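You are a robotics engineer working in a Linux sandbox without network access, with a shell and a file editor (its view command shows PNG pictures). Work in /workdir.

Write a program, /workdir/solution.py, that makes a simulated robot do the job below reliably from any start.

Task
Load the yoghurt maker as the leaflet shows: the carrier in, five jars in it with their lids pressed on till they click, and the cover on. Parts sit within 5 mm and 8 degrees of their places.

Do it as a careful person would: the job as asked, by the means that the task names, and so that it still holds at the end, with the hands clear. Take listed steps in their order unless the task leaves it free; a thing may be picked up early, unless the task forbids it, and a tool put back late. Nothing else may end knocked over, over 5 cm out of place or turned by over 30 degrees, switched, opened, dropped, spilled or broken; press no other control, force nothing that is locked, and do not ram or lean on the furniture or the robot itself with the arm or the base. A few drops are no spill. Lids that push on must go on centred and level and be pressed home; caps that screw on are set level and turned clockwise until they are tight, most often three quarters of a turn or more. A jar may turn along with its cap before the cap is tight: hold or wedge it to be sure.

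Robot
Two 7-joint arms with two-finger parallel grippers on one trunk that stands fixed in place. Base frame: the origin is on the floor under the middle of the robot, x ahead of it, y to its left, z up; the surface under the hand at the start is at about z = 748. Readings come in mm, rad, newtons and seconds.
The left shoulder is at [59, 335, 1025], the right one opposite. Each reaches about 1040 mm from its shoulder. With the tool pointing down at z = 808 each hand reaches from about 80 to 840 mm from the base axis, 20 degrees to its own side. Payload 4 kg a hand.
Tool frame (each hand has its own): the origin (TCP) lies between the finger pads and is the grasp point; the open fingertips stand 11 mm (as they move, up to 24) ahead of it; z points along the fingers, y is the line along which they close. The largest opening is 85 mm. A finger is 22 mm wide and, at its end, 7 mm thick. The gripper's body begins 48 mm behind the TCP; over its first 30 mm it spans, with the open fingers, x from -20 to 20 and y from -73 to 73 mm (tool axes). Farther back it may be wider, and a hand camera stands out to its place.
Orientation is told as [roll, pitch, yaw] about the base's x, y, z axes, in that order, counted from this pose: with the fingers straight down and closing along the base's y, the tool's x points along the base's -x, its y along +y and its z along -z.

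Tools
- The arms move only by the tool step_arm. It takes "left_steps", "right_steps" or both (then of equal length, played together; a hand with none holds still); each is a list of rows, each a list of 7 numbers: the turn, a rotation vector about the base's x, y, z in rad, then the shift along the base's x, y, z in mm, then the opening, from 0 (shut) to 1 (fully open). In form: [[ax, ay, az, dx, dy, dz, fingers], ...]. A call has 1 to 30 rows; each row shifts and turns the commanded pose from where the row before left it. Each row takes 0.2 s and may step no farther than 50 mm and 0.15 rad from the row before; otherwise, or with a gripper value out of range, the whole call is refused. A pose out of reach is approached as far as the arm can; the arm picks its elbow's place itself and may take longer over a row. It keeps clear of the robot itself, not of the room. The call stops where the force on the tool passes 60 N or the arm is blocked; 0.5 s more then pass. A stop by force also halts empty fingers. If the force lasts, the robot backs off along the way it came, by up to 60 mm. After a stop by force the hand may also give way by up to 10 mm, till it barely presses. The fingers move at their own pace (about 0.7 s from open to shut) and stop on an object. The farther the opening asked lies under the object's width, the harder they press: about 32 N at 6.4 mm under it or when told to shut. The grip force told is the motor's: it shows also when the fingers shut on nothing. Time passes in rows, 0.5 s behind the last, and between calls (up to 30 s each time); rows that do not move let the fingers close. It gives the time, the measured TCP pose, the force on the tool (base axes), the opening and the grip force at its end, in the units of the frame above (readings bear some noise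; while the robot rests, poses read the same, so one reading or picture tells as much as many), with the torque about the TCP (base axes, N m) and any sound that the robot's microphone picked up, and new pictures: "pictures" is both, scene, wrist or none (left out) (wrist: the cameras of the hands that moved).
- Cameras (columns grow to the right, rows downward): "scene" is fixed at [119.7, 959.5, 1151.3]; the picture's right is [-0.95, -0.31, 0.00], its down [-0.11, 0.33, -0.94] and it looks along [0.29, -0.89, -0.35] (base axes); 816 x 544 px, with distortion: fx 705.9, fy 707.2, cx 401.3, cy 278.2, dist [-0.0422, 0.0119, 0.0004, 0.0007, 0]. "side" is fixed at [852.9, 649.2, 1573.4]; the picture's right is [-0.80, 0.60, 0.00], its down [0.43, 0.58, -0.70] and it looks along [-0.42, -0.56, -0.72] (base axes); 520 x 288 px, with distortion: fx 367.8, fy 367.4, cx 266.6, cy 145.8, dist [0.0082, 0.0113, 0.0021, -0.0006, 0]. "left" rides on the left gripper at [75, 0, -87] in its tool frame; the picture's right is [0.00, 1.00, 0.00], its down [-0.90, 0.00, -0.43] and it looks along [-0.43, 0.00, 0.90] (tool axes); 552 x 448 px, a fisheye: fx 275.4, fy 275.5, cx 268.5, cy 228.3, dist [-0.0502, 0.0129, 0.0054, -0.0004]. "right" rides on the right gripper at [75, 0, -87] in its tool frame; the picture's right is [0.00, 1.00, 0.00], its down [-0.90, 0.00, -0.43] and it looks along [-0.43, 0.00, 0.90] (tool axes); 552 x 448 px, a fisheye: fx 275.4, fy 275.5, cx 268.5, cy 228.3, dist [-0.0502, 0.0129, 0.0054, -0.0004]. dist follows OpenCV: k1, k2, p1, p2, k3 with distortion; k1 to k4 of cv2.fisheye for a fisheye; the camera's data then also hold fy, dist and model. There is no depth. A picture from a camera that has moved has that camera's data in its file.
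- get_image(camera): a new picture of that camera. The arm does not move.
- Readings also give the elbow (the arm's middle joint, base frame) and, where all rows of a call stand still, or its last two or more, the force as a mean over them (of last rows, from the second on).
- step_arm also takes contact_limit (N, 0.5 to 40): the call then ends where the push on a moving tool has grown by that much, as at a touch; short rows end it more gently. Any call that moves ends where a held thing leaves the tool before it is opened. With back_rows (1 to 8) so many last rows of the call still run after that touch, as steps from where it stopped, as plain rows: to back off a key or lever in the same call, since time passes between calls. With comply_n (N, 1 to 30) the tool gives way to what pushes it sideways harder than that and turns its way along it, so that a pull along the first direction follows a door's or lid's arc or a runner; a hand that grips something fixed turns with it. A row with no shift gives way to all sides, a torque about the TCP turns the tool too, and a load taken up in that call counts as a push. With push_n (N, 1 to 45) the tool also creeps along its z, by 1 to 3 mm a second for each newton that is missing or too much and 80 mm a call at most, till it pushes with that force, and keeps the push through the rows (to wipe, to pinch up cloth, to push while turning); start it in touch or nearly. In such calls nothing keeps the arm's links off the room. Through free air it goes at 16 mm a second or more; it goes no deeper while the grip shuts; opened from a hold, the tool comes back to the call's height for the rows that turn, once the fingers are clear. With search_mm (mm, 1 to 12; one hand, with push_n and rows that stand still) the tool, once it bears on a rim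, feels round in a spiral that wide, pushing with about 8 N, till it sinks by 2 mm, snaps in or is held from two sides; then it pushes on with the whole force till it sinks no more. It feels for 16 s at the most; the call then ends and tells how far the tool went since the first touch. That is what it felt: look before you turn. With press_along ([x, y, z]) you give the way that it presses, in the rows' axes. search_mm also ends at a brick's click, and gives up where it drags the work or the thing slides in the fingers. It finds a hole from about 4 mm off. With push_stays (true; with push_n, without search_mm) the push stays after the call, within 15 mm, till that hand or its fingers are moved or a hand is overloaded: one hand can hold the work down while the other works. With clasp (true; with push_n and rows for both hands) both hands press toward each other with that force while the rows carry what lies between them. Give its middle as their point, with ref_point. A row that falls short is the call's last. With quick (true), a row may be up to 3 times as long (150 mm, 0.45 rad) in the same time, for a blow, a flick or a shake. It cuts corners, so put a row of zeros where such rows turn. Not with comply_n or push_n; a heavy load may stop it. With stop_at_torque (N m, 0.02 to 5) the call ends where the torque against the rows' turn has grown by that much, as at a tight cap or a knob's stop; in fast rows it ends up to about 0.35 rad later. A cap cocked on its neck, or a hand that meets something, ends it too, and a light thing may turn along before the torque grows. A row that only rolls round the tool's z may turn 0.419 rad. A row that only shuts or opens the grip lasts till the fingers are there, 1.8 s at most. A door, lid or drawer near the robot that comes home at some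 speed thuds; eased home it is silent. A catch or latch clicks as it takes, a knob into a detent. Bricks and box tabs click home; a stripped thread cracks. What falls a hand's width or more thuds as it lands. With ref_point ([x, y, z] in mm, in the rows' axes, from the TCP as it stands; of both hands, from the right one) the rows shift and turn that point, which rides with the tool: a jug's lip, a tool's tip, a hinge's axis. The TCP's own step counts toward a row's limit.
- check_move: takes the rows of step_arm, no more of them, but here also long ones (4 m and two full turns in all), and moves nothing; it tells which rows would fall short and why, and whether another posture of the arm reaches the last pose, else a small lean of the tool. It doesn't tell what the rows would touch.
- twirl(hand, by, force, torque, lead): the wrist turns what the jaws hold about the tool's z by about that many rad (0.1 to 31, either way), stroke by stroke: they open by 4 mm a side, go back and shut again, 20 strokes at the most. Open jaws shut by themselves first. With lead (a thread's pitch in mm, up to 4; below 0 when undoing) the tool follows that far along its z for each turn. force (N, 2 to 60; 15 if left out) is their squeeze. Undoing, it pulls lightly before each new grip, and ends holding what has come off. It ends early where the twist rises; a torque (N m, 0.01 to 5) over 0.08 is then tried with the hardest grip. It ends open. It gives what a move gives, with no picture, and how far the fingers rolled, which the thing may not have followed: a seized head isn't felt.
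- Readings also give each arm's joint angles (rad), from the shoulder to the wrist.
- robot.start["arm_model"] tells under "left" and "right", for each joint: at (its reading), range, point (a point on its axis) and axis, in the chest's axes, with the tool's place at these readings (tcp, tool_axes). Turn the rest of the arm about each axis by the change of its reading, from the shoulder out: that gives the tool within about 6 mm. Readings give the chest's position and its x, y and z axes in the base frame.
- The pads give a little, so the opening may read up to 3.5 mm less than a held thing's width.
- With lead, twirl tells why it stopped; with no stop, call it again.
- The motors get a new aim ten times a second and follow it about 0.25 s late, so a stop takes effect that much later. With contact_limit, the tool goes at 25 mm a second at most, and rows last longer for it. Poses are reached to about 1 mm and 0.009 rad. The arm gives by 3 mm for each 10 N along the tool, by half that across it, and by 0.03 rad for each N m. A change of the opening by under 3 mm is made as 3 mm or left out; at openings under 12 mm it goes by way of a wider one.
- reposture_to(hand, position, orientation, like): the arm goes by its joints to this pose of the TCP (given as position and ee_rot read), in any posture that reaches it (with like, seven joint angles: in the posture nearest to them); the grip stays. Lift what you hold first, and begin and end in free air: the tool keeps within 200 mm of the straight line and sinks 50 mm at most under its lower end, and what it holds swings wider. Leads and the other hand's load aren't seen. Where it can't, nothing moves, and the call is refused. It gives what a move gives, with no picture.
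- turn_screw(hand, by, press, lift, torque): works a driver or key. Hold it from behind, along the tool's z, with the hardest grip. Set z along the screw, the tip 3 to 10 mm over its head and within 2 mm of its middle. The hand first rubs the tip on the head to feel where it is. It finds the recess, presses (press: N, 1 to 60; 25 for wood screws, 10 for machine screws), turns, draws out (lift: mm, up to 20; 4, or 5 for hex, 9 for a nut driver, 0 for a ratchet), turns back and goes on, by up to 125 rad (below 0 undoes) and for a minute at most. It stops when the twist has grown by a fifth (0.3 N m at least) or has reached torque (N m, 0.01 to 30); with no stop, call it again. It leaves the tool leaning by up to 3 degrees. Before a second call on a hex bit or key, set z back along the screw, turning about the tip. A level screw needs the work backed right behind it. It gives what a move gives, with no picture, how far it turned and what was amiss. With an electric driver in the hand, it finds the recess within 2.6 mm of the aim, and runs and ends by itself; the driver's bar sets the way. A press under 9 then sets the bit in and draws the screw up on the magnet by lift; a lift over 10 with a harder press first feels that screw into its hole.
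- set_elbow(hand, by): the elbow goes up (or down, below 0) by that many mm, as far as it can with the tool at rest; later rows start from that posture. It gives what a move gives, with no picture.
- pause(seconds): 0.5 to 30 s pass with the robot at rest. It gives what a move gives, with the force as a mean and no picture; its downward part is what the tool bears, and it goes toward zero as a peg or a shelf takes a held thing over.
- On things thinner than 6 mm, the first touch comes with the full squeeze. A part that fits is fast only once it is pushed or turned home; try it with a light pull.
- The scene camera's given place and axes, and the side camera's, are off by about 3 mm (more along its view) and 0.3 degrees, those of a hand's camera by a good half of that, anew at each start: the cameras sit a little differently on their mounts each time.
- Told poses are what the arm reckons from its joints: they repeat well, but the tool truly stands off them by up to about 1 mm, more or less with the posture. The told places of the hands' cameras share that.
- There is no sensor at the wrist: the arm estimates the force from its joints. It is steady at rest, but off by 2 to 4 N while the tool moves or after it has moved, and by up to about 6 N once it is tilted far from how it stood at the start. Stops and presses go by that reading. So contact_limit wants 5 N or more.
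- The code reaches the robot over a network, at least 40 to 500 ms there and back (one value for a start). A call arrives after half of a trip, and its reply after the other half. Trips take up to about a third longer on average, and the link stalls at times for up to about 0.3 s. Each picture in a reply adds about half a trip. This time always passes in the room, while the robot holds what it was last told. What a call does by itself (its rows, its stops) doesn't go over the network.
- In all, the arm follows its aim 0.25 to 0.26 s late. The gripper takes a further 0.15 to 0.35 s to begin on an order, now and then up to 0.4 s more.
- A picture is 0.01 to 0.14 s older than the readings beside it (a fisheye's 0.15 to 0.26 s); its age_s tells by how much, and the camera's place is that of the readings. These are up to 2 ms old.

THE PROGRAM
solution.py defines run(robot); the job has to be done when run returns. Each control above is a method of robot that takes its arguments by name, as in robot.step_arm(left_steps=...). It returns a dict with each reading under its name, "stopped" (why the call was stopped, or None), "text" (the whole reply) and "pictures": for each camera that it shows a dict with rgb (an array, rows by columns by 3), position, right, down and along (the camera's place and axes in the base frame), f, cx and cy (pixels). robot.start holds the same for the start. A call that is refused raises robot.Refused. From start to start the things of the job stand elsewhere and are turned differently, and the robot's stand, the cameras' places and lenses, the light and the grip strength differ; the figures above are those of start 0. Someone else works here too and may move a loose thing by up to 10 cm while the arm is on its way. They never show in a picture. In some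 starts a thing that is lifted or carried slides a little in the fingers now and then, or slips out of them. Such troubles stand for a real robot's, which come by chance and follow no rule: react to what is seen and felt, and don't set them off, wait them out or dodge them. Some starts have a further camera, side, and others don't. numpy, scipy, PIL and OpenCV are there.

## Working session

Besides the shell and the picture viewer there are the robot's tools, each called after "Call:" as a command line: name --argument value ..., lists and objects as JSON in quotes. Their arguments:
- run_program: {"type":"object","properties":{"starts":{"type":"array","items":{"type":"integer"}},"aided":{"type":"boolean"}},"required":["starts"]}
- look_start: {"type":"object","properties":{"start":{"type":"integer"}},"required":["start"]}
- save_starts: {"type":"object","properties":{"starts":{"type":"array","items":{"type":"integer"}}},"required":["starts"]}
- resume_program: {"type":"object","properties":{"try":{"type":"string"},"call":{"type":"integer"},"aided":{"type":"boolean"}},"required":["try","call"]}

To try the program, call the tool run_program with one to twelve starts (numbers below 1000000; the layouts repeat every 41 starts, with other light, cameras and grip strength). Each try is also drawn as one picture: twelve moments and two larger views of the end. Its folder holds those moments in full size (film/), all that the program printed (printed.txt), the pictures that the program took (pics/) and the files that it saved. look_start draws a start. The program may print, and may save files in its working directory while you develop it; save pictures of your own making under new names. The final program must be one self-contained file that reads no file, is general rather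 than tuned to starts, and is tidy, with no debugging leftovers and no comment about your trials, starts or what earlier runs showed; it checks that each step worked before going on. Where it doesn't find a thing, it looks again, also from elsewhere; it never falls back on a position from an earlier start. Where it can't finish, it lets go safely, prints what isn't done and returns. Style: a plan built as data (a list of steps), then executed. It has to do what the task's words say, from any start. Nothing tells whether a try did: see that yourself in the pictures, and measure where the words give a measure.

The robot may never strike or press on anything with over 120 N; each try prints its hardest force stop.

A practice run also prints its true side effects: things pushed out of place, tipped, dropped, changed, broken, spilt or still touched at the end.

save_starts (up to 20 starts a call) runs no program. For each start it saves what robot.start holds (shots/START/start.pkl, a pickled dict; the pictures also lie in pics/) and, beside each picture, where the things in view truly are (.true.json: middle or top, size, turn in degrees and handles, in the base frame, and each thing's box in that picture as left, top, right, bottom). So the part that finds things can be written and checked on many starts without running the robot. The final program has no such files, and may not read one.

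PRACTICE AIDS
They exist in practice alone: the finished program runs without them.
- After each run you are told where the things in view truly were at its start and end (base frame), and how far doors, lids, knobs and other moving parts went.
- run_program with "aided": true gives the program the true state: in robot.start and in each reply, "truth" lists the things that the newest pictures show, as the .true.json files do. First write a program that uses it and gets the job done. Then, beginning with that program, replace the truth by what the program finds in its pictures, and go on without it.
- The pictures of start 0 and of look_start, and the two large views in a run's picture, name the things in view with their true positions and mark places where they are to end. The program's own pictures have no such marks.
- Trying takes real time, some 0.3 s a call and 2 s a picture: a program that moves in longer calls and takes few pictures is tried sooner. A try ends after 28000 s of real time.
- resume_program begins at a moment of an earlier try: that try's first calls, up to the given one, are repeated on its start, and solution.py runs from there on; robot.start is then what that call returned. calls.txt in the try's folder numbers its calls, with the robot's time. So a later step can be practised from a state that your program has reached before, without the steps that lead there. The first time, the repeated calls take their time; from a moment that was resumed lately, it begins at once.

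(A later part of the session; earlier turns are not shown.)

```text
left go [ 450.  450. 1030.] err [-0.6  1.1  0.7] [-0.007 -0.005  0.002] F [-1.1, -0.6, 0.9] gap 85.1 0.0 None t 33.5
right go [ 632.1 -475.5  885. ] err [ 0.4 -0.   0.1] [ 0.007  0.007 -0.002] F [-0.2, 0.1, 0.9] gap 85.1 0.1 None t 35.2
right go [ 591.9 -588.5  885. ] err [0.2 0.1 0. ] [ 0.001 -0.003  0.002] F [-0.3, 0.5, 0.0] gap 85.1 0.1 None t 37.4
right go [ 677.9 -555.5  885. ] err [ 0.3 -0.1  0. ] [-0.002  0.002  0.   ] F [0.3, 0.5, 0.1] gap 85.1 0.1 None t 39.5
right go [ 450. -450. 1030.] err [ 0.   0.7 -0.3] [-0.    -0.003 -0.006] F [-0.3, 0.7, 0.9] gap 85.1 0.0 None t 42.8

start 60: the program ran to its end; ended at 51 s after 43 calls; force stops 0; side effects: none; picture: runs/008_start60/film.png
truly, at the start (base frame, mm): yoghurt maker base middle [745.0, 137.0, 789.0], turned -90.0 degrees; jar carrier middle [749.0, -118.0, 785.0], turned -90.0 degrees; yoghurt jar middle [558.0, 618.0, 774.0], turned -179.0 degrees; yoghurt jar middle [573.0, 426.0, 794.0], turned -90.0 degrees; yoghurt jar middle [538.0, 351.0, 794.0], turned 113.0 degrees; yoghurt jar middle [533.0, 272.0, 794.0], turned -178.0 degrees; yoghurt jar middle [573.0, 177.0, 794.0], turned -90.0 degrees; maker cover middle [745.0, 402.0, 801.0], turned -90.0 degrees; yoghurt lid middle [573.0, 95.0, 767.0], turned -90.0 degrees; yoghurt lid middle [526.0, -69.0, 767.0], turned 172.0 degrees; yoghurt lid middle [526.0, -321.0, 755.0], turned 113.0 degrees; yoghurt lid middle [597.0, -201.0, 767.0], turned -29.0 degrees; yoghurt lid middle [613.0, -313.0, 755.0], turned 75.0 degrees; bamboo board middle [695.0, 137.0, 754.0], turned -90.0 degrees
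truly, at the end (base frame, mm): yoghurt maker base middle [745.0, 137.0, 789.0], turned -90.0 degrees; jar carrier middle [749.0, -118.0, 785.0], turned -90.0 degrees; yoghurt jar middle [558.0, 618.0, 774.0], turned -179.0 degrees; yoghurt jar middle [573.0, 426.0, 794.0], turned -90.0 degrees; yoghurt jar middle [538.0, 351.0, 794.0], turned 113.0 degrees; yoghurt jar middle [533.0, 272.0, 794.0], turned -178.0 degrees; yoghurt jar middle [573.0, 177.0, 794.0], turned -90.0 degrees; maker cover middle [745.0, 402.0, 801.0], turned -90.0 degrees; yoghurt lid middle [573.0, 95.0, 767.0], turned -90.0 degrees; yoghurt lid middle [526.0, -69.0, 767.0], turned 172.0 degrees; yoghurt lid middle [526.0, -321.0, 755.0], turned 113.0 degrees; yoghurt lid middle [597.0, -201.0, 767.0], turned -29.0 degrees; yoghurt lid middle [613.0, -313.0, 755.0], turned 75.0 degrees
[450.0, 299.4, 1050.5] [449.6, -300.4, 1049.0] [-0.079, 0.216, -0.19, 1.604, 0.04, 1.326, 1.452] [-0.101, 0.22, -0.22, 1.606, 0.051, 1.326, 1.442] None
[379.7, 160.4, 1038.9] [380.3, -440.1, 1040.2] [0.302, 0.035, -0.291, 1.874, 0.147, 1.066, -0.649] [-0.346, -0.051, 0.063, 1.953, -0.091, 1.042, 0.447] None
[379.8, 480.3, 1040.2] [379.8, -118.6, 1039.7] [-0.176, -0.012, 0.356, 1.915, -0.115, 1.059, 0.583] [0.178, 0.11, -0.562, 1.805, 0.222, 1.094, -0.82] None
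[600.7, 478.8, 1040.1] [600.5, -120.3, 1039.7] [-0.124, 0.471, 0.298, 1.295, -0.225, 1.204, 0.442] [0.161, 0.572, -0.468, 1.175, 0.368, 1.285, -0.618] None
[599.9, 161.5, 1040.6] [600.0, -439.7, 1039.4] [0.497, 0.487, 0.274, 1.264, -0.082, 1.21, -0.246] [-0.518, 0.489, -0.48, 1.316, 0.213, 1.182, 0.051] None
[448.5, 449.8, 1030.1] [449.2, -450.4, 1030.2] [-0.016, 0.255, 0.37, 1.628, -0.096, 1.271, 0.401] [-0.66, 0.286, -0.466, 1.607, 0.131, 1.269, 0.171] None
left go [528.4 670.2 885. ] err [ 0.9 -1.8  0.3] [-0.003  0.002 -0.   ] F [0.0, -1.4, -0.3] gap 85.2 0.1 None t 22.9
left go [587.6 565.8 885. ] err [ 0.1 -0.5 -0.5] [ 0.003 -0.001 -0.001] F [-1.3, -0.5, -0.3] gap 85.2 0.1 None t 26.1
left go [618.9 652.5 885. ] err [ 1.  -0.3  0.7] [-0.     0.    -0.001] F [-0.7, -0.5, 0.2] gap 85.2 0.1 None t 28.5
left go [ 450.  450. 1030.] err [-1.   0.1 -0.2] [0.    0.    0.006] F [-0.5, -0.2, 0.0] gap 85.2 0.0 None t 32.0
right go [ 524.2 -261.   885. ] err [ 0.8 -0.6  0.1] [-0.003  0.012 -0.001] F [-0.7, -2.3, -2.0] gap 85.2 0.1 None t 34.0
right go [ 527.8 -381.   885. ] err [-0.4 -0.2 -0.7] [0.007 0.001 0.   ] F [0.6, -0.5, -2.7] gap 85.2 0.3 None t 36.4
right go [ 596.  -318.9  885. ] err [0.1 0.1 0.3] [-0.004 -0.002 -0.001] F [1.5, -0.1, -2.0] gap 85.2 0.1 None t 38.8
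right go [ 610.6 -253.   885. ] err [-0.  -0.3  0.6] [ 0.    -0.004 -0.   ] F [1.4, 0.1, -2.7] gap 85.2 0.1 None t 41.7
right go [ 615.4 -373.   885. ] err [ 0.1 -0.7 -0.1] [0.003 0.003 0.001] F [0.7, 0.1, -1.2] gap 85.2 0.1 None t 44.9
right go [ 682.9 -310.2  885. ] err [-0.4  0.1 -0.1] [-0.002 -0.002 -0.003] F [0.2, 0.5, -1.6] gap 85.2 0.1 None t 47.3
right go [ 450. -450. 1030.] err [ 0.8 -0.3  0.5] [ 0.004 -0.001  0.006] F [2.2, 0.8, -2.2] gap 85.2 0.0 None t 50.6

start 70: the program ran to its end; ended at 52 s after 43 calls; force stops 0; side effects: none; picture: runs/008_start70/film.png
truly, at the start (base frame, mm): yoghurt maker base middle [736.0, 8.0, 789.0], turned -91.0 degrees; jar carrier middle [738.0, -247.0, 785.0], turned -91.0 degrees; yoghurt jar middle [547.0, 457.0, 788.0], turned -134.0 degrees; yoghurt jar middle [591.0, 368.0, 794.0], turned 179.0 degrees; yoghurt jar middle [646.0, 459.0, 787.0], turned -84.0 degrees; yoghurt jar middle [537.0, 175.0, 794.0], turned -6.0 degrees; yoghurt jar middle [565.0, 50.0, 794.0], turned -91.0 degrees; maker cover middle [753.0, 256.0, 801.0], turned 6.0 degrees; yoghurt lid middle [564.0, -32.0, 767.0], turned -91.0 degrees; yoghurt lid middle [563.0, -115.0, 767.0], turned -91.0 degrees; yoghurt lid middle [526.0, -235.0, 767.0], turned 99.0 degrees; yoghurt lid middle [564.0, -327.0, 767.0], turned -146.0 degrees; yoghurt lid middle [612.0, -436.0, 762.0], turned 111.0 degrees; bamboo board middle [686.0, 9.0, 754.0], turned -91.0 degrees
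truly, at the end (base frame, mm): yoghurt maker base middle [736.0, 8.0, 789.0], turned -91.0 degrees; jar carrier middle [738.0, -247.0, 785.0], turned -91.0 degrees; yoghurt jar middle [547.0, 457.0, 788.0], turned -134.0 degrees; yoghurt jar middle [591.0, 368.0, 794.0], turned 179.0 degrees; yoghurt jar middle [646.0, 459.0, 787.0], turned -84.0 degrees; yoghurt jar middle [537.0, 175.0, 794.0], turned -6.0 degrees; yoghurt jar middle [565.0, 50.0, 794.0], turned -91.0 degrees; maker cover middle [753.0, 256.0, 801.0], turned 6.0 degrees; yoghurt lid middle [564.0, -32.0, 767.0], turned -91.0 degrees; yoghurt lid middle [563.0, -115.0, 767.0], turned -91.0 degrees; yoghurt lid middle [526.0, -235.0, 767.0], turned 99.0 degrees; yoghurt lid middle [564.0, -327.0, 767.0], turned -146.0 degrees; yoghurt lid middle [612.0, -436.0, 762.0], turned 111.0 degrees
[450.6, 300.5, 1049.4] [449.8, -300.3, 1050.8] [-0.108, 0.22, -0.223, 1.604, 0.047, 1.325, 1.449] [-0.506, 0.284, -0.763, 1.593, 0.202, 1.34, 1.283] None
[379.0, 160.0, 1039.6] [379.9, -438.8, 1039.6] [0.274, 0.033, -0.318, 1.873, 0.143, 1.068, -0.648] [-0.838, -0.038, -0.408, 1.939, -0.117, 1.049, 0.48] None
[379.8, 480.5, 1039.8] [379.7, -120.5, 1039.3] [-0.206, -0.009, 0.332, 1.913, -0.119, 1.061, 0.583] [-0.194, 0.176, -1.011, 1.799, 0.332, 1.119, -0.92] None
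[600.6, 479.5, 1039.2] [600.5, -120.3, 1039.9] [-0.141, 0.469, 0.272, 1.299, -0.211, 1.196, 0.429] [0.005, 0.644, -0.81, 1.18, 0.595, 1.34, -0.764] None
[599.9, 160.3, 1040.5] [599.9, -440.4, 1039.7] [0.469, 0.482, 0.218, 1.271, -0.042, 1.196, -0.272] [-0.74, 0.6, -0.925, 1.307, 0.503, 1.25, -0.159] None
[449.5, 450.7, 1029.9] [449.1, -450.0, 1029.9] [-0.037, 0.26, 0.349, 1.618, -0.094, 1.281, 0.407] [-0.993, 0.414, -0.995, 1.592, 0.351, 1.326, -0.047] None
left go [532.4 515.2 885. ] err [-0.  -0.  -0.2] [ 0.002 -0.001  0.007] F [-0.4, -0.2, -0.1] gap 85.2 0.1 None t 22.6
left go [561.6 398.8 885. ] err [-0.3 -0.6 -0.3] [ 0.004 -0.003 -0.   ] F [0.1, 0.2, 0.1] gap 85.2 0.1 None t 25.3
left go [614.9 474.  885. ] err [-0.4  0.  -0.3] [-0.004  0.007 -0.003] F [0.4, -0.9, 1.1] gap 85.2 0.1 None t 28.0
left go [633.6 517.7 885. ] err [ 0.3 -0.   0. ] [-0.005  0.     0.001] F [0.5, 0.0, 0.6] gap 85.2 0.0 None t 30.7
left go [658.4 400.3 885. ] err [-0.5  0.7 -1. ] [0.006 0.005 0.004] F [0.2, -0.3, -0.3] gap 85.2 0.1 None t 33.4
left go [714.5 473.5 885. ] err [ 0.  -0.1  0.7] [-0.002 -0.002  0.002] F [0.6, -0.5, 1.8] gap 85.2 0.1 None t 36.3
left go [ 450.  450. 1030.] err [-0.3  0.   0.9] [ 0.002 -0.002  0.004] F [-0.5, -0.8, 0.5] gap 85.2 0.0 None t 40.1
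right go [ 622.8 -377.   885. ] err [ 0.   0.2 -1. ] [-0.003  0.011  0.001] F [-1.2, -0.4, 2.0] gap 85.2 0.0 None t 42.1
right go [ 601.2 -495.   885. ] err [-0.2 -0.1 -0.5] [ 0.     0.    -0.001] F [0.5, 0.8, -1.5] gap 85.2 0.0 None t 45.0
right go [ 680.9 -448.6  885. ] err [ 1.1 -0.3 -1.1] [ 0.002 -0.002 -0.001] F [-0.6, -1.2, -0.1] gap 85.2 0.1 None t 47.7
right go [ 450. -450. 1030.] err [-0.6 -0.1  0.5] [ 0.003 -0.    -0.002] F [-0.3, -0.3, -0.9] gap 85.2 0.0 None t 51.4

start 76: the program ran to its end; ended at 43 s after 43 calls; force stops 0; side effects: none; picture: runs/008_start76/film.png
truly, at the start (base frame, mm): yoghurt maker base middle [591.0, 89.0, 789.0], turned -91.0 degrees; jar carrier middle [593.0, -166.0, 785.0], turned -91.0 degrees; yoghurt jar middle [523.0, 533.0, 788.0], turned -60.0 degrees; yoghurt jar middle [431.0, 364.0, 794.0], turned -34.0 degrees; yoghurt jar middle [394.0, 534.0, 788.0], turned 46.0 degrees; yoghurt jar middle [386.0, 229.0, 794.0], turned 3.0 degrees; yoghurt jar middle [419.0, 132.0, 794.0], turned -91.0 degrees; maker cover middle [594.0, 354.0, 801.0], turned -91.0 degrees; yoghurt lid middle [418.0, 50.0, 767.0], turned -91.0 degrees; yoghurt lid middle [417.0, -33.0, 767.0], turned -91.0 degrees; yoghurt lid middle [372.0, -117.0, 767.0], turned 38.0 degrees; yoghurt lid middle [450.0, -207.0, 767.0], turned -98.0 degrees; yoghurt lid middle [417.0, -342.0, 764.0], turned -71.0 degrees; bamboo board middle [541.0, 90.0, 754.0], turned -91.0 degrees
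truly, at the end (base frame, mm): yoghurt maker base middle [591.0, 89.0, 789.0], turned -91.0 degrees; jar carrier middle [593.0, -166.0, 785.0], turned -91.0 degrees; yoghurt jar middle [523.0, 533.0, 788.0], turned -60.0 degrees; yoghurt jar middle [431.0, 364.0, 794.0], turned -34.0 degrees; yoghurt jar middle [394.0, 534.0, 788.0], turned 46.0 degrees; yoghurt jar middle [386.0, 229.0, 794.0], turned 3.0 degrees; yoghurt jar middle [419.0, 132.0, 794.0], turned -91.0 degrees; maker cover middle [594.0, 354.0, 801.0], turned -91.0 degrees; yoghurt lid middle [418.0, 50.0, 767.0], turned -91.0 degrees; yoghurt lid middle [417.0, -33.0, 767.0], turned -91.0 degrees; yoghurt lid middle [372.0, -117.0, 767.0], turned 38.0 degrees; yoghurt lid middle [450.0, -207.0, 767.0], turned -98.0 degrees; yoghurt lid middle [417.0, -342.0, 764.0], turned -71.0 degrees
[450.1, 299.9, 1049.9] [450.5, -299.4, 1049.9] [-0.468, 0.278, -0.709, 1.595, 0.185, 1.339, 1.304] [-0.098, 0.22, -0.215, 1.6, 0.047, 1.328, 1.447] None
[380.5, 159.3, 1040.3] [379.6, -440.3, 1039.6] [-0.07, 0.054, -0.682, 1.861, 0.178, 1.073, -0.679] [-0.34, -0.045, 0.07, 1.948, -0.093, 1.051, 0.447] None
[378.8, 480.2, 1039.9] [378.8, -118.9, 1039.6] [-0.531, -0.003, 0.005, 1.909, -0.12, 1.059, 0.588] [0.19, 0.112, -0.555, 1.805, 0.227, 1.1, -0.819] None
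[600.7, 479.7, 1040.2] [600.5, -121.1, 1040.1] [-0.333, 0.475, -0.04, 1.278, -0.049, 1.196, 0.314] [0.161, 0.564, -0.461, 1.187, 0.361, 1.269, -0.614] None
[600.0, 160.4, 1040.1] [600.2, -440.3, 1040.5] [0.3, 0.485, -0.07, 1.26, 0.113, 1.203, -0.391] [-0.513, 0.487, -0.464, 1.312, 0.195, 1.182, 0.059] None
[449.4, 450.3, 1030.5] [449.5, -450.1, 1030.2] [-0.272, 0.257, 0.04, 1.611, -0.01, 1.274, 0.312] [-0.668, 0.295, -0.487, 1.6, 0.143, 1.279, 0.157] None
left go [499.5 588.2 885. ] err [-0.3 -0.1 -0.4] [ 0.003  0.004 -0.003] F [-0.8, 1.7, 0.4] gap 85.2 0.1 None t 18.6
left go [546.5 477.8 885. ] err [ 0.4 -0.5  0.1] [0.003 0.001 0.006] F [0.1, 0.7, 2.0] gap 85.2 0.0 None t 20.6
left go [587.4 560.5 885. ] err [-0.5 -0.3 -0.1] [-0.01  -0.    -0.005] F [-0.4, 0.3, 1.3] gap 85.2 0.1 None t 22.6
left go [363.4 585.6 885. ] err [0.1 0.4 0.6] [ 0.002 -0.004  0.002] F [-1.1, 0.9, 1.2] gap 85.2 0.0 None t 25.9
left go [424.6 482.4 885. ] err [-0.2  0.4  0.6] [0.    0.004 0.004] F [0.2, 0.0, 0.3] gap 85.2 0.0 None t 28.8
left go [454.2 569.8 885. ] err [ 0.6 -0.5 -0.6] [ 0.002 -0.003 -0.007] F [-1.4, -0.3, 0.9] gap 85.2 0.2 None t 31.5
left go [ 450.  450. 1030.] err [-0.1  0.6  0.6] [-0.001 -0.     0.002] F [0.7, 1.5, -1.5] gap 85.2 0.0 None t 34.0
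right go [ 418.2 -282.   885. ] err [-0.5  0.2 -0.4] [ 0.003  0.003 -0.003] F [0.1, -0.4, 0.4] gap 85.2 0.0 None t 35.9
right go [ 415.8 -402.   885. ] err [-0.1 -0.   0.1] [-0.002  0.    -0.001] F [-0.4, 0.6, 0.3] gap 85.2 0.0 None t 38.1
right go [ 487.  -343.4  885. ] err [ 0.7  0.4 -0.6] [-0.003 -0.004  0.006] F [-1.0, 0.7, 0.2] gap 85.2 0.1 None t 40.2
right go [ 450. -450. 1030.] err [-0.6 -0.2  0.2] [ 0.002 -0.002 -0.001] F [-0.8, -0.1, -0.5] gap 85.2 0.0 None t 42.5

start 77: the program ran to its end; ended at 48 s after 43 calls; force stops 0; side effects: none; picture: runs/008_start77/film.png
truly, at the start (base frame, mm): yoghurt maker base middle [594.0, 143.0, 789.0], turned -88.0 degrees; jar carrier middle [608.0, -112.0, 785.0], turned -88.0 degrees; yoghurt jar middle [378.0, 581.0, 788.0], turned -31.0 degrees; yoghurt jar middle [475.0, 627.0, 774.0], turned 4.0 degrees; yoghurt jar middle [393.0, 422.0, 794.0], turned 69.0 degrees; yoghurt jar middle [408.0, 252.0, 794.0], turned -112.0 degrees; yoghurt jar middle [421.0, 177.0, 794.0], turned -88.0 degrees; maker cover middle [585.0, 407.0, 801.0], turned -88.0 degrees; yoghurt lid middle [424.0, 95.0, 767.0], turned -88.0 degrees; yoghurt lid middle [427.0, 12.0, 767.0], turned -88.0 degrees; yoghurt lid middle [395.0, -242.0, 767.0], turned 163.0 degrees; yoghurt lid middle [389.0, -157.0, 767.0], turned -4.0 degrees; yoghurt lid middle [507.0, -288.0, 765.0], turned 148.0 degrees; bamboo board middle [544.0, 141.0, 754.0], turned -88.0 degrees
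truly, at the end (base frame, mm): yoghurt maker base middle [594.0, 143.0, 789.0], turned -88.0 degrees; jar carrier middle [608.0, -112.0, 785.0], turned -88.0 degrees; yoghurt jar middle [378.0, 581.0, 788.0], turned -31.0 degrees; yoghurt jar middle [475.0, 627.0, 774.0], turned 4.0 degrees; yoghurt jar middle [393.0, 422.0, 794.0], turned 69.0 degrees; yoghurt jar middle [408.0, 252.0, 794.0], turned -112.0 degrees; yoghurt jar middle [421.0, 177.0, 794.0], turned -88.0 degrees; maker cover middle [585.0, 407.0, 801.0], turned -88.0 degrees; yoghurt lid middle [424.0, 95.0, 767.0], turned -88.0 degrees; yoghurt lid middle [427.0, 12.0, 767.0], turned -88.0 degrees; yoghurt lid middle [395.0, -242.0, 767.0], turned 163.0 degrees; yoghurt lid middle [389.0, -157.0, 767.0], turned -4.0 degrees; yoghurt lid middle [507.0, -288.0, 765.0], turned 148.0 degrees; bamboo board middle [544.0, 141.0, 754.0], turned -88.0 degrees
[450.4, 299.8, 1049.6] [449.5, -300.7, 1050.2] [-0.332, 0.251, -0.522, 1.595, 0.127, 1.335, 1.363] [0.089, 0.206, 0.023, 1.613, -0.007, 1.325, 1.504] None
[379.7, 159.5, 1040.2] [380.4, -439.5, 1039.0] [0.059, 0.044, -0.552, 1.866, 0.169, 1.072, -0.674] [-0.126, -0.052, 0.264, 1.957, -0.07, 1.044, 0.419] None
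[379.6, 480.8, 1039.7] [380.2, -119.4, 1040.0] [-0.302, -0.005, 0.234, 1.909, -0.119, 1.063, 0.581] [0.356, 0.094, -0.358, 1.81, 0.19, 1.087, -0.785] None
[599.6, 479.4, 1040.1] [600.2, -121.2, 1040.1] [-0.199, 0.469, 0.178, 1.288, -0.161, 1.203, 0.391] [0.267, 0.536, -0.258, 1.196, 0.237, 1.244, -0.534] None
[599.6, 160.5, 1041.7] [599.2, -439.7, 1040.0] [0.415, 0.476, 0.124, 1.271, 0.012, 1.194, -0.309] [-0.367, 0.452, -0.22, 1.326, 0.063, 1.164, 0.159] None
[450.4, 450.3, 1028.6] [450.7, -449.7, 1030.2] [-0.127, 0.258, 0.229, 1.618, -0.059, 1.271, 0.36] [-0.449, 0.267, -0.197, 1.606, 0.058, 1.271, 0.244] None
left go [341.4 628.5 885. ] err [ 1.  -0.4  1. ] [ 0.003  0.    -0.004] F [-0.9, -0.4, -1.6] gap 85.2 0.0 None t 20.9
left go [414.6 533.5 885. ] err [ 0.1 -0.6  0.2] [-0.002 -0.    -0.002] F [-1.4, 1.8, -0.3] gap 85.2 0.0 None t 24.2
left go [433.4 623.7 885. ] err [ 0.2 -0.5 -0.5] [-0.002 -0.001 -0.   ] F [0.0, -0.9, -1.1] gap 85.2 0.1 None t 27.0
left go [440.5 676.1 885. ] err [ 1.2 -0.   0.2] [-0.001  0.002  0.003] F [0.1, -1.1, -1.0] gap 85.2 0.0 None t 28.8
left go [509.5 577.9 885. ] err [-1.4  0.7  0.4] [ 0.001 -0.001 -0.001] F [-0.6, -1.2, -0.5] gap 85.2 0.0 None t 31.6
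left go [532.3 667.2 885. ] err [ 0.7  0.6 -0.8] [-0.001  0.003 -0.001] F [0.1, -0.8, 0.0] gap 85.2 0.0 None t 34.4
left go [ 450.  450. 1030.] err [-0.4 -1.  -0.2] [ 0.003 -0.002  0.002] F [0.2, 0.1, -1.8] gap 85.2 0.0 None t 37.2
right go [ 500.7 -228.3  885. ] err [-0.2 -0.2 -0.5] [-0.     0.003  0.   ] F [0.6, -1.2, -1.0] gap 85.2 0.1 None t 40.0
right go [ 513.3 -347.7  885. ] err [-0.8  0.3 -0.2] [-0.002  0.003 -0.   ] F [-0.6, -0.4, -0.8] gap 85.2 0.0 None t 42.8
right go [ 576.6 -280.7  885. ] err [ 0.3  0.1 -0.8] [ 0.004 -0.003 -0.002] F [-0.6, -2.0, -0.6] gap 85.2 0.1 None t 45.0
right go [ 450. -450. 1030.] err [0.4 0.6 0.6] [ 0.003 -0.002  0.002] F [0.8, -1.0, -0.7] gap 85.2 0.1 None t 47.9

start 78: the program ran to its end; ended at 34 s after 34 calls; force stops 0; side effects: none; picture: runs/008_start78/film.png
truly, at the start (base frame, mm): yoghurt maker base middle [696.0, -20.0, 789.0], turned -91.0 degrees; jar carrier middle [679.0, -291.0, 785.0], turned -9.0 degrees; yoghurt jar middle [484.0, 367.0, 794.0], turned 92.0 degrees; yoghurt jar middle [493.0, 287.0, 794.0], turned 21.0 degrees; yoghurt jar middle [527.0, 189.0, 794.0], turned -91.0 degrees; yoghurt jar middle [538.0, 101.0, 794.0], turned 124.0 degrees; yoghurt jar middle [525.0, 23.0, 794.0], turned -91.0 degrees; maker cover middle [699.0, 276.0, 801.0], turned -100.0 degrees; yoghurt lid middle [523.0, -59.0, 767.0], turned -91.0 degrees; yoghurt lid middle [467.0, -391.0, 767.0], turned 46.0 degrees; yoghurt lid middle [521.0, -225.0, 767.0], turned -91.0 degrees; yoghurt lid middle [520.0, -308.0, 767.0], turned -91.0 degrees; yoghurt lid middle [529.0, -531.0, 755.0], turned 174.0 degrees; bamboo board middle [646.0, -19.0, 754.0], turned -91.0 degrees
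truly, at the end (base frame, mm): yoghurt maker base middle [696.0, -20.0, 789.0], turned -91.0 degrees; jar carrier middle [679.0, -291.0, 785.0], turned -9.0 degrees; yoghurt jar middle [484.0, 367.0, 794.0], turned 92.0 degrees; yoghurt jar middle [493.0, 287.0, 794.0], turned 21.0 degrees; yoghurt jar middle [527.0, 189.0, 794.0], turned -91.0 degrees; yoghurt jar middle [538.0, 101.0, 794.0], turned 124.0 degrees; yoghurt jar middle [525.0, 23.0, 794.0], turned -91.0 degrees; maker cover middle [699.0, 276.0, 801.0], turned -100.0 degrees; yoghurt lid middle [523.0, -59.0, 767.0], turned -91.0 degrees; yoghurt lid middle [467.0, -391.0, 767.0], turned 46.0 degrees; yoghurt lid middle [521.0, -225.0, 767.0], turned -91.0 degrees; yoghurt lid middle [520.0, -308.0, 767.0], turned -91.0 degrees; yoghurt lid middle [529.0, -531.0, 755.0], turned 174.0 degrees
[449.6, 299.7, 1049.9] [450.1, -300.2, 1049.9] [-0.117, 0.22, -0.236, 1.604, 0.047, 1.328, 1.445] [-0.623, 0.344, -0.962, 1.585, 0.288, 1.367, 1.204] None
[380.0, 160.4, 1039.9] [379.7, -440.6, 1040.9] [0.264, 0.037, -0.33, 1.869, 0.148, 1.072, -0.656] [-1.04, -0.045, -0.592, 1.937, -0.133, 1.045, 0.494] None
[379.7, 480.1, 1040.4] [380.9, -120.0, 1039.8] [-0.211, -0.012, 0.319, 1.915, -0.113, 1.059, 0.576] [-0.316, 0.248, -1.213, 1.792, 0.429, 1.157, -1.025] None
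[600.5, 479.7, 1039.5] [599.7, -120.4, 1039.2] [-0.145, 0.471, 0.269, 1.295, -0.209, 1.199, 0.436] [-0.059, 0.7, -0.983, 1.176, 0.716, 1.395, -0.831] None
[599.5, 159.8, 1040.5] [599.6, -439.8, 1040.5] [0.473, 0.482, 0.222, 1.269, -0.049, 1.199, -0.267] [-0.806, 0.675, -1.121, 1.302, 0.649, 1.312, -0.253] None
[450.1, 450.1, 1029.6] [449.8, -450.3, 1029.7] [-0.051, 0.262, 0.328, 1.618, -0.089, 1.279, 0.387] [-1.087, 0.515, -1.222, 1.588, 0.49, 1.382, -0.183] None
left go [ 450.  450. 1030.] err [ 0.3 -0.3  0.5] [ 0.     0.002 -0.002] F [0.3, -2.5, 0.2] gap 85.1 0.1 None t 18.9
right go [ 475.2 -331.6  885. ] err [ 0.2  0.5 -0.6] [-0.002  0.001 -0.007] F [-0.2, 1.2, 0.1] gap 85.1 0.1 None t 20.5
right go [ 458.8 -450.4  885. ] err [-0.3  0.3  0.6] [0.006 0.005 0.004] F [-1.4, 1.2, 0.8] gap 85.1 0.1 None t 22.9
right go [ 536.3 -400.5  885. ] err [ 0.2  0.1 -0.4] [ 0.     0.001 -0.   ] F [-0.7, 0.4, 0.0] gap 85.1 0.1 None t 25.1
right go [ 552.1 -475.6  885. ] err [-0.1 -0.2  0.5] [ 0.002 -0.001 -0.001] F [-0.6, 0.2, 0.6] gap 85.1 0.0 None t 27.1
right go [ 505.9 -586.4  885. ] err [0.3 0.2 0. ] [ 0.006  0.003 -0.004] F [-0.1, 0.4, 0.6] gap 85.1 0.0 None t 29.3
right go [ 593.6 -557.9  885. ] err [-0.4 -0.5 -0.8] [0.003 0.001 0.003] F [-0.8, 0.2, -0.1] gap 85.1 0.0 None t 31.5
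right go [ 450. -450. 1030.] err [-1.  -0.3 -0.1] [-0.003 -0.007 -0.007] F [-0.5, 0.6, 0.2] gap 85.1 0.0 None t 34.3

start 80: the program ran to its end; ended at 45 s after 34 calls; force stops 0; side effects: none; picture: runs/008_start80/film.png
truly, at the start (base frame, mm): yoghurt maker base middle [544.0, 5.0, 789.0], turned -90.0 degrees; jar carrier middle [545.0, -262.0, 785.0], turned 173.0 degrees; yoghurt jar middle [337.0, 488.0, 774.0], turned 5.0 degrees; yoghurt jar middle [329.0, 329.0, 794.0], turned -54.0 degrees; yoghurt jar middle [373.0, 212.0, 794.0], turned -90.0 degrees; yoghurt jar middle [373.0, 129.0, 794.0], turned -90.0 degrees; yoghurt jar middle [330.0, 39.0, 794.0], turned 15.0 degrees; maker cover middle [546.0, 270.0, 801.0], turned -90.0 degrees; yoghurt lid middle [372.0, -36.0, 767.0], turned -90.0 degrees; yoghurt lid middle [329.0, -208.0, 767.0], turned 84.0 degrees; yoghurt lid middle [408.0, -474.0, 755.0], turned 93.0 degrees; yoghurt lid middle [371.0, -285.0, 767.0], turned -90.0 degrees; yoghurt lid middle [323.0, -372.0, 767.0], turned 72.0 degrees; bamboo board middle [494.0, 5.0, 754.0], turned -90.0 degrees; yoghurt maker leaflet middle [799.0, -17.0, 881.0], turned -89.0 degrees
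truly, at the end (base frame, mm): yoghurt maker base middle [544.0, 5.0, 789.0], turned -90.0 degrees; jar carrier middle [545.0, -262.0, 785.0], turned 173.0 degrees; yoghurt jar middle [337.0, 488.0, 774.0], turned 5.0 degrees; yoghurt jar middle [329.0, 329.0, 794.0], turned -54.0 degrees; yoghurt jar middle [373.0, 212.0, 794.0], turned -90.0 degrees; yoghurt jar middle [373.0, 129.0, 794.0], turned -90.0 degrees; yoghurt jar middle [330.0, 39.0, 794.0], turned 15.0 degrees; maker cover middle [546.0, 270.0, 801.0], turned -90.0 degrees; yoghurt lid middle [372.0, -36.0, 767.0], turned -90.0 degrees; yoghurt lid middle [329.0, -208.0, 767.0], turned 84.0 degrees; yoghurt lid middle [408.0, -474.0, 755.0], turned 93.0 degrees; yoghurt lid middle [371.0, -285.0, 767.0], turned -90.0 degrees; yoghurt lid middle [323.0, -372.0, 767.0], turned 72.0 degrees
[450.3, 300.9, 1049.9] [449.5, -300.3, 1050.0] [-0.01, 0.211, -0.101, 1.607, 0.023, 1.323, 1.475] [-0.567, 0.311, -0.86, 1.592, 0.241, 1.351, 1.246] None
[379.1, 159.9, 1039.9] [380.2, -439.9, 1040.4] [0.368, 0.028, -0.225, 1.878, 0.145, 1.065, -0.653] [-0.934, -0.04, -0.496, 1.937, -0.126, 1.049, 0.492] None
[380.7, 479.3, 1040.4] [380.3, -121.0, 1040.2] [-0.101, -0.01, 0.436, 1.911, -0.124, 1.066, 0.588] [-0.284, 0.22, -1.147, 1.791, 0.387, 1.147, -0.979] None
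[600.0, 481.3, 1040.2] [599.7, -118.5, 1040.6] [-0.079, 0.48, 0.386, 1.293, -0.272, 1.215, 0.482] [-0.035, 0.682, -0.93, 1.171, 0.681, 1.384, -0.813] None
[599.7, 159.5, 1039.8] [599.6, -440.4, 1040.0] [0.548, 0.492, 0.349, 1.269, -0.117, 1.206, -0.222] [-0.787, 0.648, -1.054, 1.302, 0.595, 1.29, -0.22] None
[451.5, 450.2, 1029.5] [450.6, -449.7, 1030.2] [0.061, 0.269, 0.475, 1.623, -0.127, 1.276, 0.435] [-1.058, 0.48, -1.152, 1.588, 0.45, 1.363, -0.148] None
left go [308.1 540.6 885. ] err [-1.1  0.2  0. ] [0.002 0.001 0.005] F [1.2, 0.7, 0.5] gap 85.2 0.1 None t 23.5
left go [365.9 435.4 885. ] err [ 0.6  0.1 -0.4] [0.002 0.001 0.005] F [-0.2, -0.2, 0.7] gap 85.2 0.0 None t 26.9
left go [398.3 521.8 885. ] err [-0.  -0.1  0.2] [ 0.002  0.001 -0.003] F [1.2, -0.4, -0.5] gap 85.2 0.1 None t 30.2
left go [ 450.  450. 1030.] err [-0.6  0.6 -0.4] [-0.005 -0.002  0.   ] F [0.0, -0.4, -0.6] gap 85.2 0.1 None t 33.9
right go [ 430.2 -418.3  885. ] err [-0.5 -0.7 -0.5] [-0.     0.005 -0.004] F [-0.1, -1.5, 2.5] gap 85.2 0.0 None t 35.4
right go [ 385.8 -529.7  885. ] err [0.  0.3 0. ] [0.    0.001 0.   ] F [0.1, -0.7, 1.4] gap 85.2 0.0 None t 38.6
right go [ 473.  -499.9  885. ] err [-0.6 -1.1 -0.7] [0. 0. 0.] F [0.5, 0.6, 1.5] gap 85.2 0.0 None t 41.8
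right go [ 450. -450. 1030.] err [0.1 0.5 0.3] [ 0.002 -0.004  0.002] F [-0.5, -1.7, 0.5] gap 85.2 0.1 None t 44.6

start 81: the program ran to its end; ended at 37 s after 34 calls; force stops 0; side effects: none; picture: runs/008_start81/film.png
truly, at the start (base frame, mm): yoghurt maker base middle [613.0, 3.0, 789.0], turned 179.0 degrees; jar carrier middle [593.0, -247.0, 785.0], turned -90.0 degrees; yoghurt jar middle [431.0, 510.0, 782.0], turned -34.0 degrees; yoghurt jar middle [422.0, 380.0, 794.0], turned 84.0 degrees; yoghurt jar middle [370.0, 205.0, 794.0], turned -162.0 degrees; yoghurt jar middle [381.0, 129.0, 794.0], turned 7.0 degrees; yoghurt jar middle [415.0, 47.0, 794.0], turned -90.0 degrees; maker cover middle [586.0, 273.0, 801.0], turned -90.0 degrees; yoghurt lid middle [416.0, -35.0, 767.0], turned -90.0 degrees; yoghurt lid middle [416.0, -118.0, 767.0], turned -90.0 degrees; yoghurt lid middle [387.0, -279.0, 767.0], turned 16.0 degrees; yoghurt lid middle [385.0, -454.0, 755.0], turned -148.0 degrees; yoghurt lid middle [512.0, -403.0, 767.0], turned -49.0 degrees; bamboo board middle [537.0, 8.0, 754.0], turned -90.0 degrees
truly, at the end (base frame, mm): yoghurt maker base middle [613.0, 3.0, 789.0], turned 179.0 degrees; jar carrier middle [593.0, -247.0, 785.0], turned -90.0 degrees; yoghurt jar middle [431.0, 510.0, 782.0], turned -34.0 degrees; yoghurt jar middle [422.0, 380.0, 794.0], turned 84.0 degrees; yoghurt jar middle [370.0, 205.0, 794.0], turned -162.0 degrees; yoghurt jar middle [381.0, 129.0, 794.0], turned 7.0 degrees; yoghurt jar middle [415.0, 47.0, 794.0], turned -90.0 degrees; maker cover middle [586.0, 273.0, 801.0], turned -90.0 degrees; yoghurt lid middle [416.0, -35.0, 767.0], turned -90.0 degrees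; yoghurt lid middle [416.0, -118.0, 767.0], turned -90.0 degrees; yoghurt lid middle [387.0, -279.0, 767.0], turned 16.0 degrees; yoghurt lid middle [385.0, -454.0, 755.0], turned -148.0 degrees; yoghurt lid middle [512.0, -403.0, 767.0], turned -49.0 degrees
[450.6, 301.1, 1050.1] [450.1, -299.5, 1049.7] [-0.293, 0.239, -0.461, 1.599, 0.106, 1.328, 1.389] [-0.356, 0.25, -0.552, 1.599, 0.134, 1.328, 1.358] None
[379.9, 158.5, 1040.5] [380.3, -440.4, 1040.4] [0.098, 0.045, -0.508, 1.862, 0.159, 1.073, -0.674] [-0.646, -0.037, -0.215, 1.937, -0.119, 1.054, 0.478] None
[379.6, 480.5, 1038.9] [380.2, -119.4, 1040.5] [-0.375, -0.002, 0.164, 1.909, -0.122, 1.061, 0.593] [-0.051, 0.145, -0.838, 1.796, 0.288, 1.114, -0.887] None
[599.8, 479.4, 1040.7] [600.2, -120.4, 1038.9] [-0.241, 0.466, 0.112, 1.29, -0.129, 1.194, 0.375] [0.04, 0.621, -0.726, 1.185, 0.541, 1.318, -0.728] None
[599.8, 160.8, 1039.7] [600.7, -439.9, 1040.6] [0.379, 0.478, 0.065, 1.271, 0.04, 1.19, -0.337] [-0.679, 0.557, -0.792, 1.309, 0.41, 1.222, -0.091] None
[451.1, 448.9, 1029.8] [449.3, -450.4, 1029.7] [-0.166, 0.257, 0.171, 1.616, -0.044, 1.272, 0.344] [-0.918, 0.379, -0.864, 1.587, 0.288, 1.314, 0.014] None
left go [405.5 564.3 885. ] err [-0.4  1.  -0.1] [-0.006  0.006  0.004] F [-0.3, -0.9, 0.1] gap 85.3 0.1 None t 20.0
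left go [456.5 455.7 885. ] err [-0.1  1.   0.2] [ 0.003 -0.006  0.004] F [0.2, -0.6, -1.2] gap 85.3 0.1 None t 23.1
left go [494.3 539.8 885. ] err [-0.4 -1.3 -0.3] [-0.003 -0.003 -0.005] F [0.4, -1.0, -1.4] gap 85.3 0.1 None t 25.9
left go [ 450.  450. 1030.] err [0.4 0.7 0.2] [0.003 0.003 0.005] F [-1.9, 0.6, -0.8] gap 85.3 0.1 None t 29.1
right go [ 405.6 -397.6  885. ] err [-0.3  0.3  0.5] [-0.002  0.001  0.001] F [0.6, 0.0, 2.0] gap 85.3 0.0 None t 30.8
right go [ 364.4 -510.4  885. ] err [ 0.4 -0.  -0.6] [ 0.002 -0.     0.002] F [1.1, 0.6, 2.2] gap 85.3 0.2 None t 33.0
right go [ 450.8 -478.   885. ] err [ 0.3  0.4 -0.7] [ 0.001  0.003 -0.001] F [-1.6, 0.7, 1.1] gap 85.3 0.0 None t 35.1
right go [ 450. -450. 1030.] err [-0.4 -0.2  0.2] [-0.001 -0.003 -0.002] F [-0.3, 1.4, 1.8] gap 85.3 0.0 None t 37.3

start 57: the program ran to its end; ended at 22 s after 16 calls; force stops 0; side effects: none; picture: runs/008_start57/film.png
truly, at the start (base frame, mm): yoghurt maker base middle [736.0, 109.0, 789.0], turned -175.0 degrees; jar carrier middle [740.0, -121.0, 785.0], turned -92.0 degrees; yoghurt jar middle [670.0, 552.0, 794.0], turned 96.0 degrees; yoghurt jar middle [582.0, 429.0, 794.0], turned -92.0 degrees; yoghurt jar middle [547.0, 353.0, 794.0], turned 163.0 degrees; yoghurt jar middle [576.0, 263.0, 794.0], turned -92.0 degrees; yoghurt jar middle [537.0, 191.0, 794.0], turned -101.0 degrees; maker cover middle [753.0, 399.0, 801.0], turned -92.0 degrees; yoghurt lid middle [570.0, 98.0, 767.0], turned -92.0 degrees; yoghurt lid middle [567.0, 15.0, 767.0], turned -92.0 degrees; yoghurt lid middle [520.0, -76.0, 767.0], turned 12.0 degrees; yoghurt lid middle [595.0, -187.0, 767.0], turned 86.0 degrees; yoghurt lid middle [589.0, -262.0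, 767.0], turned -12.0 degrees
truly, at the end (base frame, mm): yoghurt maker base middle [736.0, 109.0, 789.0], turned -175.0 degrees; jar carrier middle [740.0, -121.0, 785.0], turned -92.0 degrees; yoghurt jar middle [670.0, 552.0, 794.0], turned 96.0 degrees; yoghurt jar middle [582.0, 429.0, 794.0], turned -92.0 degrees; yoghurt jar middle [547.0, 353.0, 794.0], turned 163.0 degrees; yoghurt jar middle [576.0, 263.0, 794.0], turned -92.0 degrees; yoghurt jar middle [537.0, 191.0, 794.0], turned -101.0 degrees; maker cover middle [753.0, 399.0, 801.0], turned -92.0 degrees; yoghurt lid middle [570.0, 98.0, 767.0], turned -92.0 degrees; yoghurt lid middle [567.0, 15.0, 767.0], turned -92.0 degrees; yoghurt lid middle [520.0, -76.0, 767.0], turned 12.0 degrees; yoghurt lid middle [595.0, -187.0, 767.0], turned 86.0 degrees; yoghurt lid middle [589.0, -262.0, 767.0], turned -12.0 degrees
[450.3, 300.2, 1050.1] [450.0, -299.9, 1050.8] [-0.04, 0.215, -0.138, 1.604, 0.026, 1.328, 1.471] [-0.077, 0.216, -0.187, 1.604, 0.04, 1.328, 1.459] None
[379.6, 159.7, 1040.4] [379.9, -440.2, 1039.7] [0.342, 0.031, -0.248, 1.873, 0.141, 1.07, -0.651] [-0.314, -0.045, 0.093, 1.948, -0.089, 1.051, 0.44] None
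[379.0, 481.0, 1040.6] [380.3, -119.5, 1039.1] [-0.134, -0.01, 0.398, 1.911, -0.11, 1.068, 0.578] [0.209, 0.112, -0.524, 1.803, 0.216, 1.096, -0.813] None
[600.8, 478.5, 1039.6] [600.4, -120.9, 1039.5] [-0.101, 0.471, 0.335, 1.302, -0.243, 1.199, 0.454] [0.176, 0.56, -0.442, 1.19, 0.358, 1.265, -0.614] None
[599.8, 161.2, 1040.8] [599.6, -439.8, 1041.8] [0.518, 0.487, 0.307, 1.269, -0.098, 1.204, -0.236] [-0.506, 0.483, -0.452, 1.311, 0.187, 1.185, 0.07] None
[449.7, 449.1, 1029.5] [450.7, -449.5, 1029.6] [0.04, 0.262, 0.44, 1.627, -0.112, 1.274, 0.424] [-0.628, 0.29, -0.436, 1.6, 0.127, 1.276, 0.175] None
left go [ 450.  450. 1030.] err [0.9 0.2 0.9] [-0.001  0.002  0.004] F [-1.5, 0.3, 0.7] gap 85.2 0.1 None t 20.6
right go [ 450. -450. 1030.] err [-0.1 -0.6  0.1] [ 0.002 -0.    -0.002] F [-0.8, 0.4, 0.2] gap 85.2 0.0 None t 21.5

start 64: the program ran to its end; ended at 19 s after 25 calls; force stops 0; side effects: none; picture: runs/008_start64/film.png
truly, at the start (base frame, mm): yoghurt maker base middle [540.0, 90.0, 789.0], turned -90.0 degrees; jar carrier middle [547.0, -282.0, 785.0], turned -168.0 degrees; yoghurt jar middle [355.0, 470.0, 794.0], turned -157.0 degrees; yoghurt jar middle [343.0, 558.0, 782.0], turned 117.0 degrees; yoghurt jar middle [351.0, 306.0, 794.0], turned 102.0 degrees; yoghurt jar middle [361.0, 153.0, 794.0], turned -96.0 degrees; yoghurt jar middle [341.0, 41.0, 794.0], turned -75.0 degrees; maker cover middle [550.0, 453.0, 801.0], turned 107.0 degrees; yoghurt lid middle [514.0, -81.0, 767.0], turned -48.0 degrees; yoghurt lid middle [368.0, -35.0, 767.0], turned -90.0 degrees; yoghurt lid middle [368.0, -118.0, 767.0], turned -90.0 degrees; yoghurt lid middle [606.0, -78.0, 767.0], turned 98.0 degrees; yoghurt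 lid middle [369.0, -262.0, 767.0], turned -19.0 degrees; bamboo board middle [490.0, 90.0, 754.0], turned -90.0 degrees; yoghurt maker leaflet middle [825.0, 115.0, 881.0], turned -87.0 degrees
truly, at the end (base frame, mm): yoghurt maker base middle [540.0, 90.0, 789.0], turned -90.0 degrees; jar carrier middle [547.0, -282.0, 785.0], turned -168.0 degrees; yoghurt jar middle [355.0, 470.0, 794.0], turned -157.0 degrees; yoghurt jar middle [343.0, 558.0, 782.0], turned 117.0 degrees; yoghurt jar middle [351.0, 306.0, 794.0], turned 102.0 degrees; yoghurt jar middle [361.0, 153.0, 794.0], turned -96.0 degrees; yoghurt jar middle [341.0, 41.0, 794.0], turned -75.0 degrees; maker cover middle [550.0, 453.0, 801.0], turned 107.0 degrees; yoghurt lid middle [514.0, -81.0, 767.0], turned -48.0 degrees; yoghurt lid middle [368.0, -35.0, 767.0], turned -90.0 degrees; yoghurt lid middle [368.0, -118.0, 767.0], turned -90.0 degrees; yoghurt lid middle [606.0, -78.0, 767.0], turned 98.0 degrees; yoghurt lid middle [369.0, -262.0, 767.0], turned -19.0 degrees; bamboo board middle [490.0, 90.0, 754.0], turned -90.0 degrees
[484.9, 343.2, 1040.2] [449.7, -250.7, 1066.3] [0.716, 1.103, 2.108, 1.562, -1.049, 2.049, -3.06] [0.098, 0.22, -0.124, 1.545, 0.024, 1.381, 1.738] None
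[483.6, 343.2, 1039.2] [444.6, -262.7, 1064.6] [0.717, 1.105, 2.108, 1.567, -1.045, 2.049, -3.063] [0.084, 0.192, -0.099, 1.585, 0.014, 1.353, 1.653] None
[482.3, 344.9, 1039.0] [441.0, -253.3, 1062.6] [0.714, 1.103, 2.11, 1.571, -1.044, 2.049, -3.065] [0.101, 0.182, -0.094, 1.604, -0.002, 1.335, 1.534] None
[481.8, 346.4, 1038.1] [451.1, -245.5, 1061.9] [0.714, 1.103, 2.112, 1.583, -1.047, 2.044, -3.065] [0.122, 0.197, -0.087, 1.588, -0.005, 1.319, 1.412] None
[481.9, 346.5, 1037.9] [460.6, -258.5, 1060.0] [0.714, 1.103, 2.112, 1.583, -1.047, 2.044, -3.065] [0.101, 0.204, -0.061, 1.585, -0.019, 1.304, 1.354] None
[480.9, 346.9, 1037.2] [459.9, -271.3, 1058.1] [0.714, 1.115, 2.128, 1.593, -1.052, 2.047, -3.063] [0.087, 0.201, -0.038, 1.593, -0.024, 1.302, 1.29] None
left go [305.9 605.2 885. ] err [ 172.7 -255.3  151.3] [ 0.105  0.087 -2.729] F [0.0, -0.1, -1.7] gap 85.2 0.1 None t 10.0
left go [380.1 510.8 885. ] err [  97.3 -159.4  149.4] [ 0.104  0.088 -2.715] F [-0.4, 0.7, -2.1] gap 85.2 0.0 None t 12.1
left go [398.1 601.2 885. ] err [  77.6 -247.4  148.2] [ 0.108  0.08  -2.7  ] F [0.7, -0.4, -1.9] gap 85.2 0.0 None t 14.1
left go [ 450.  450. 1030.] err [ 24.9 -95.9   2.1] [ 0.021 -0.018 -2.039] F [0.7, -0.4, -1.4] gap 85.2 0.2 None t 16.1
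right go [ 450. -450. 1030.] err [ 0.4 -0.8 -0.5] [ 0.002  0.002 -0.   ] F [1.4, 1.4, 0.6] gap 85.2 0.0 None t 19.0
```

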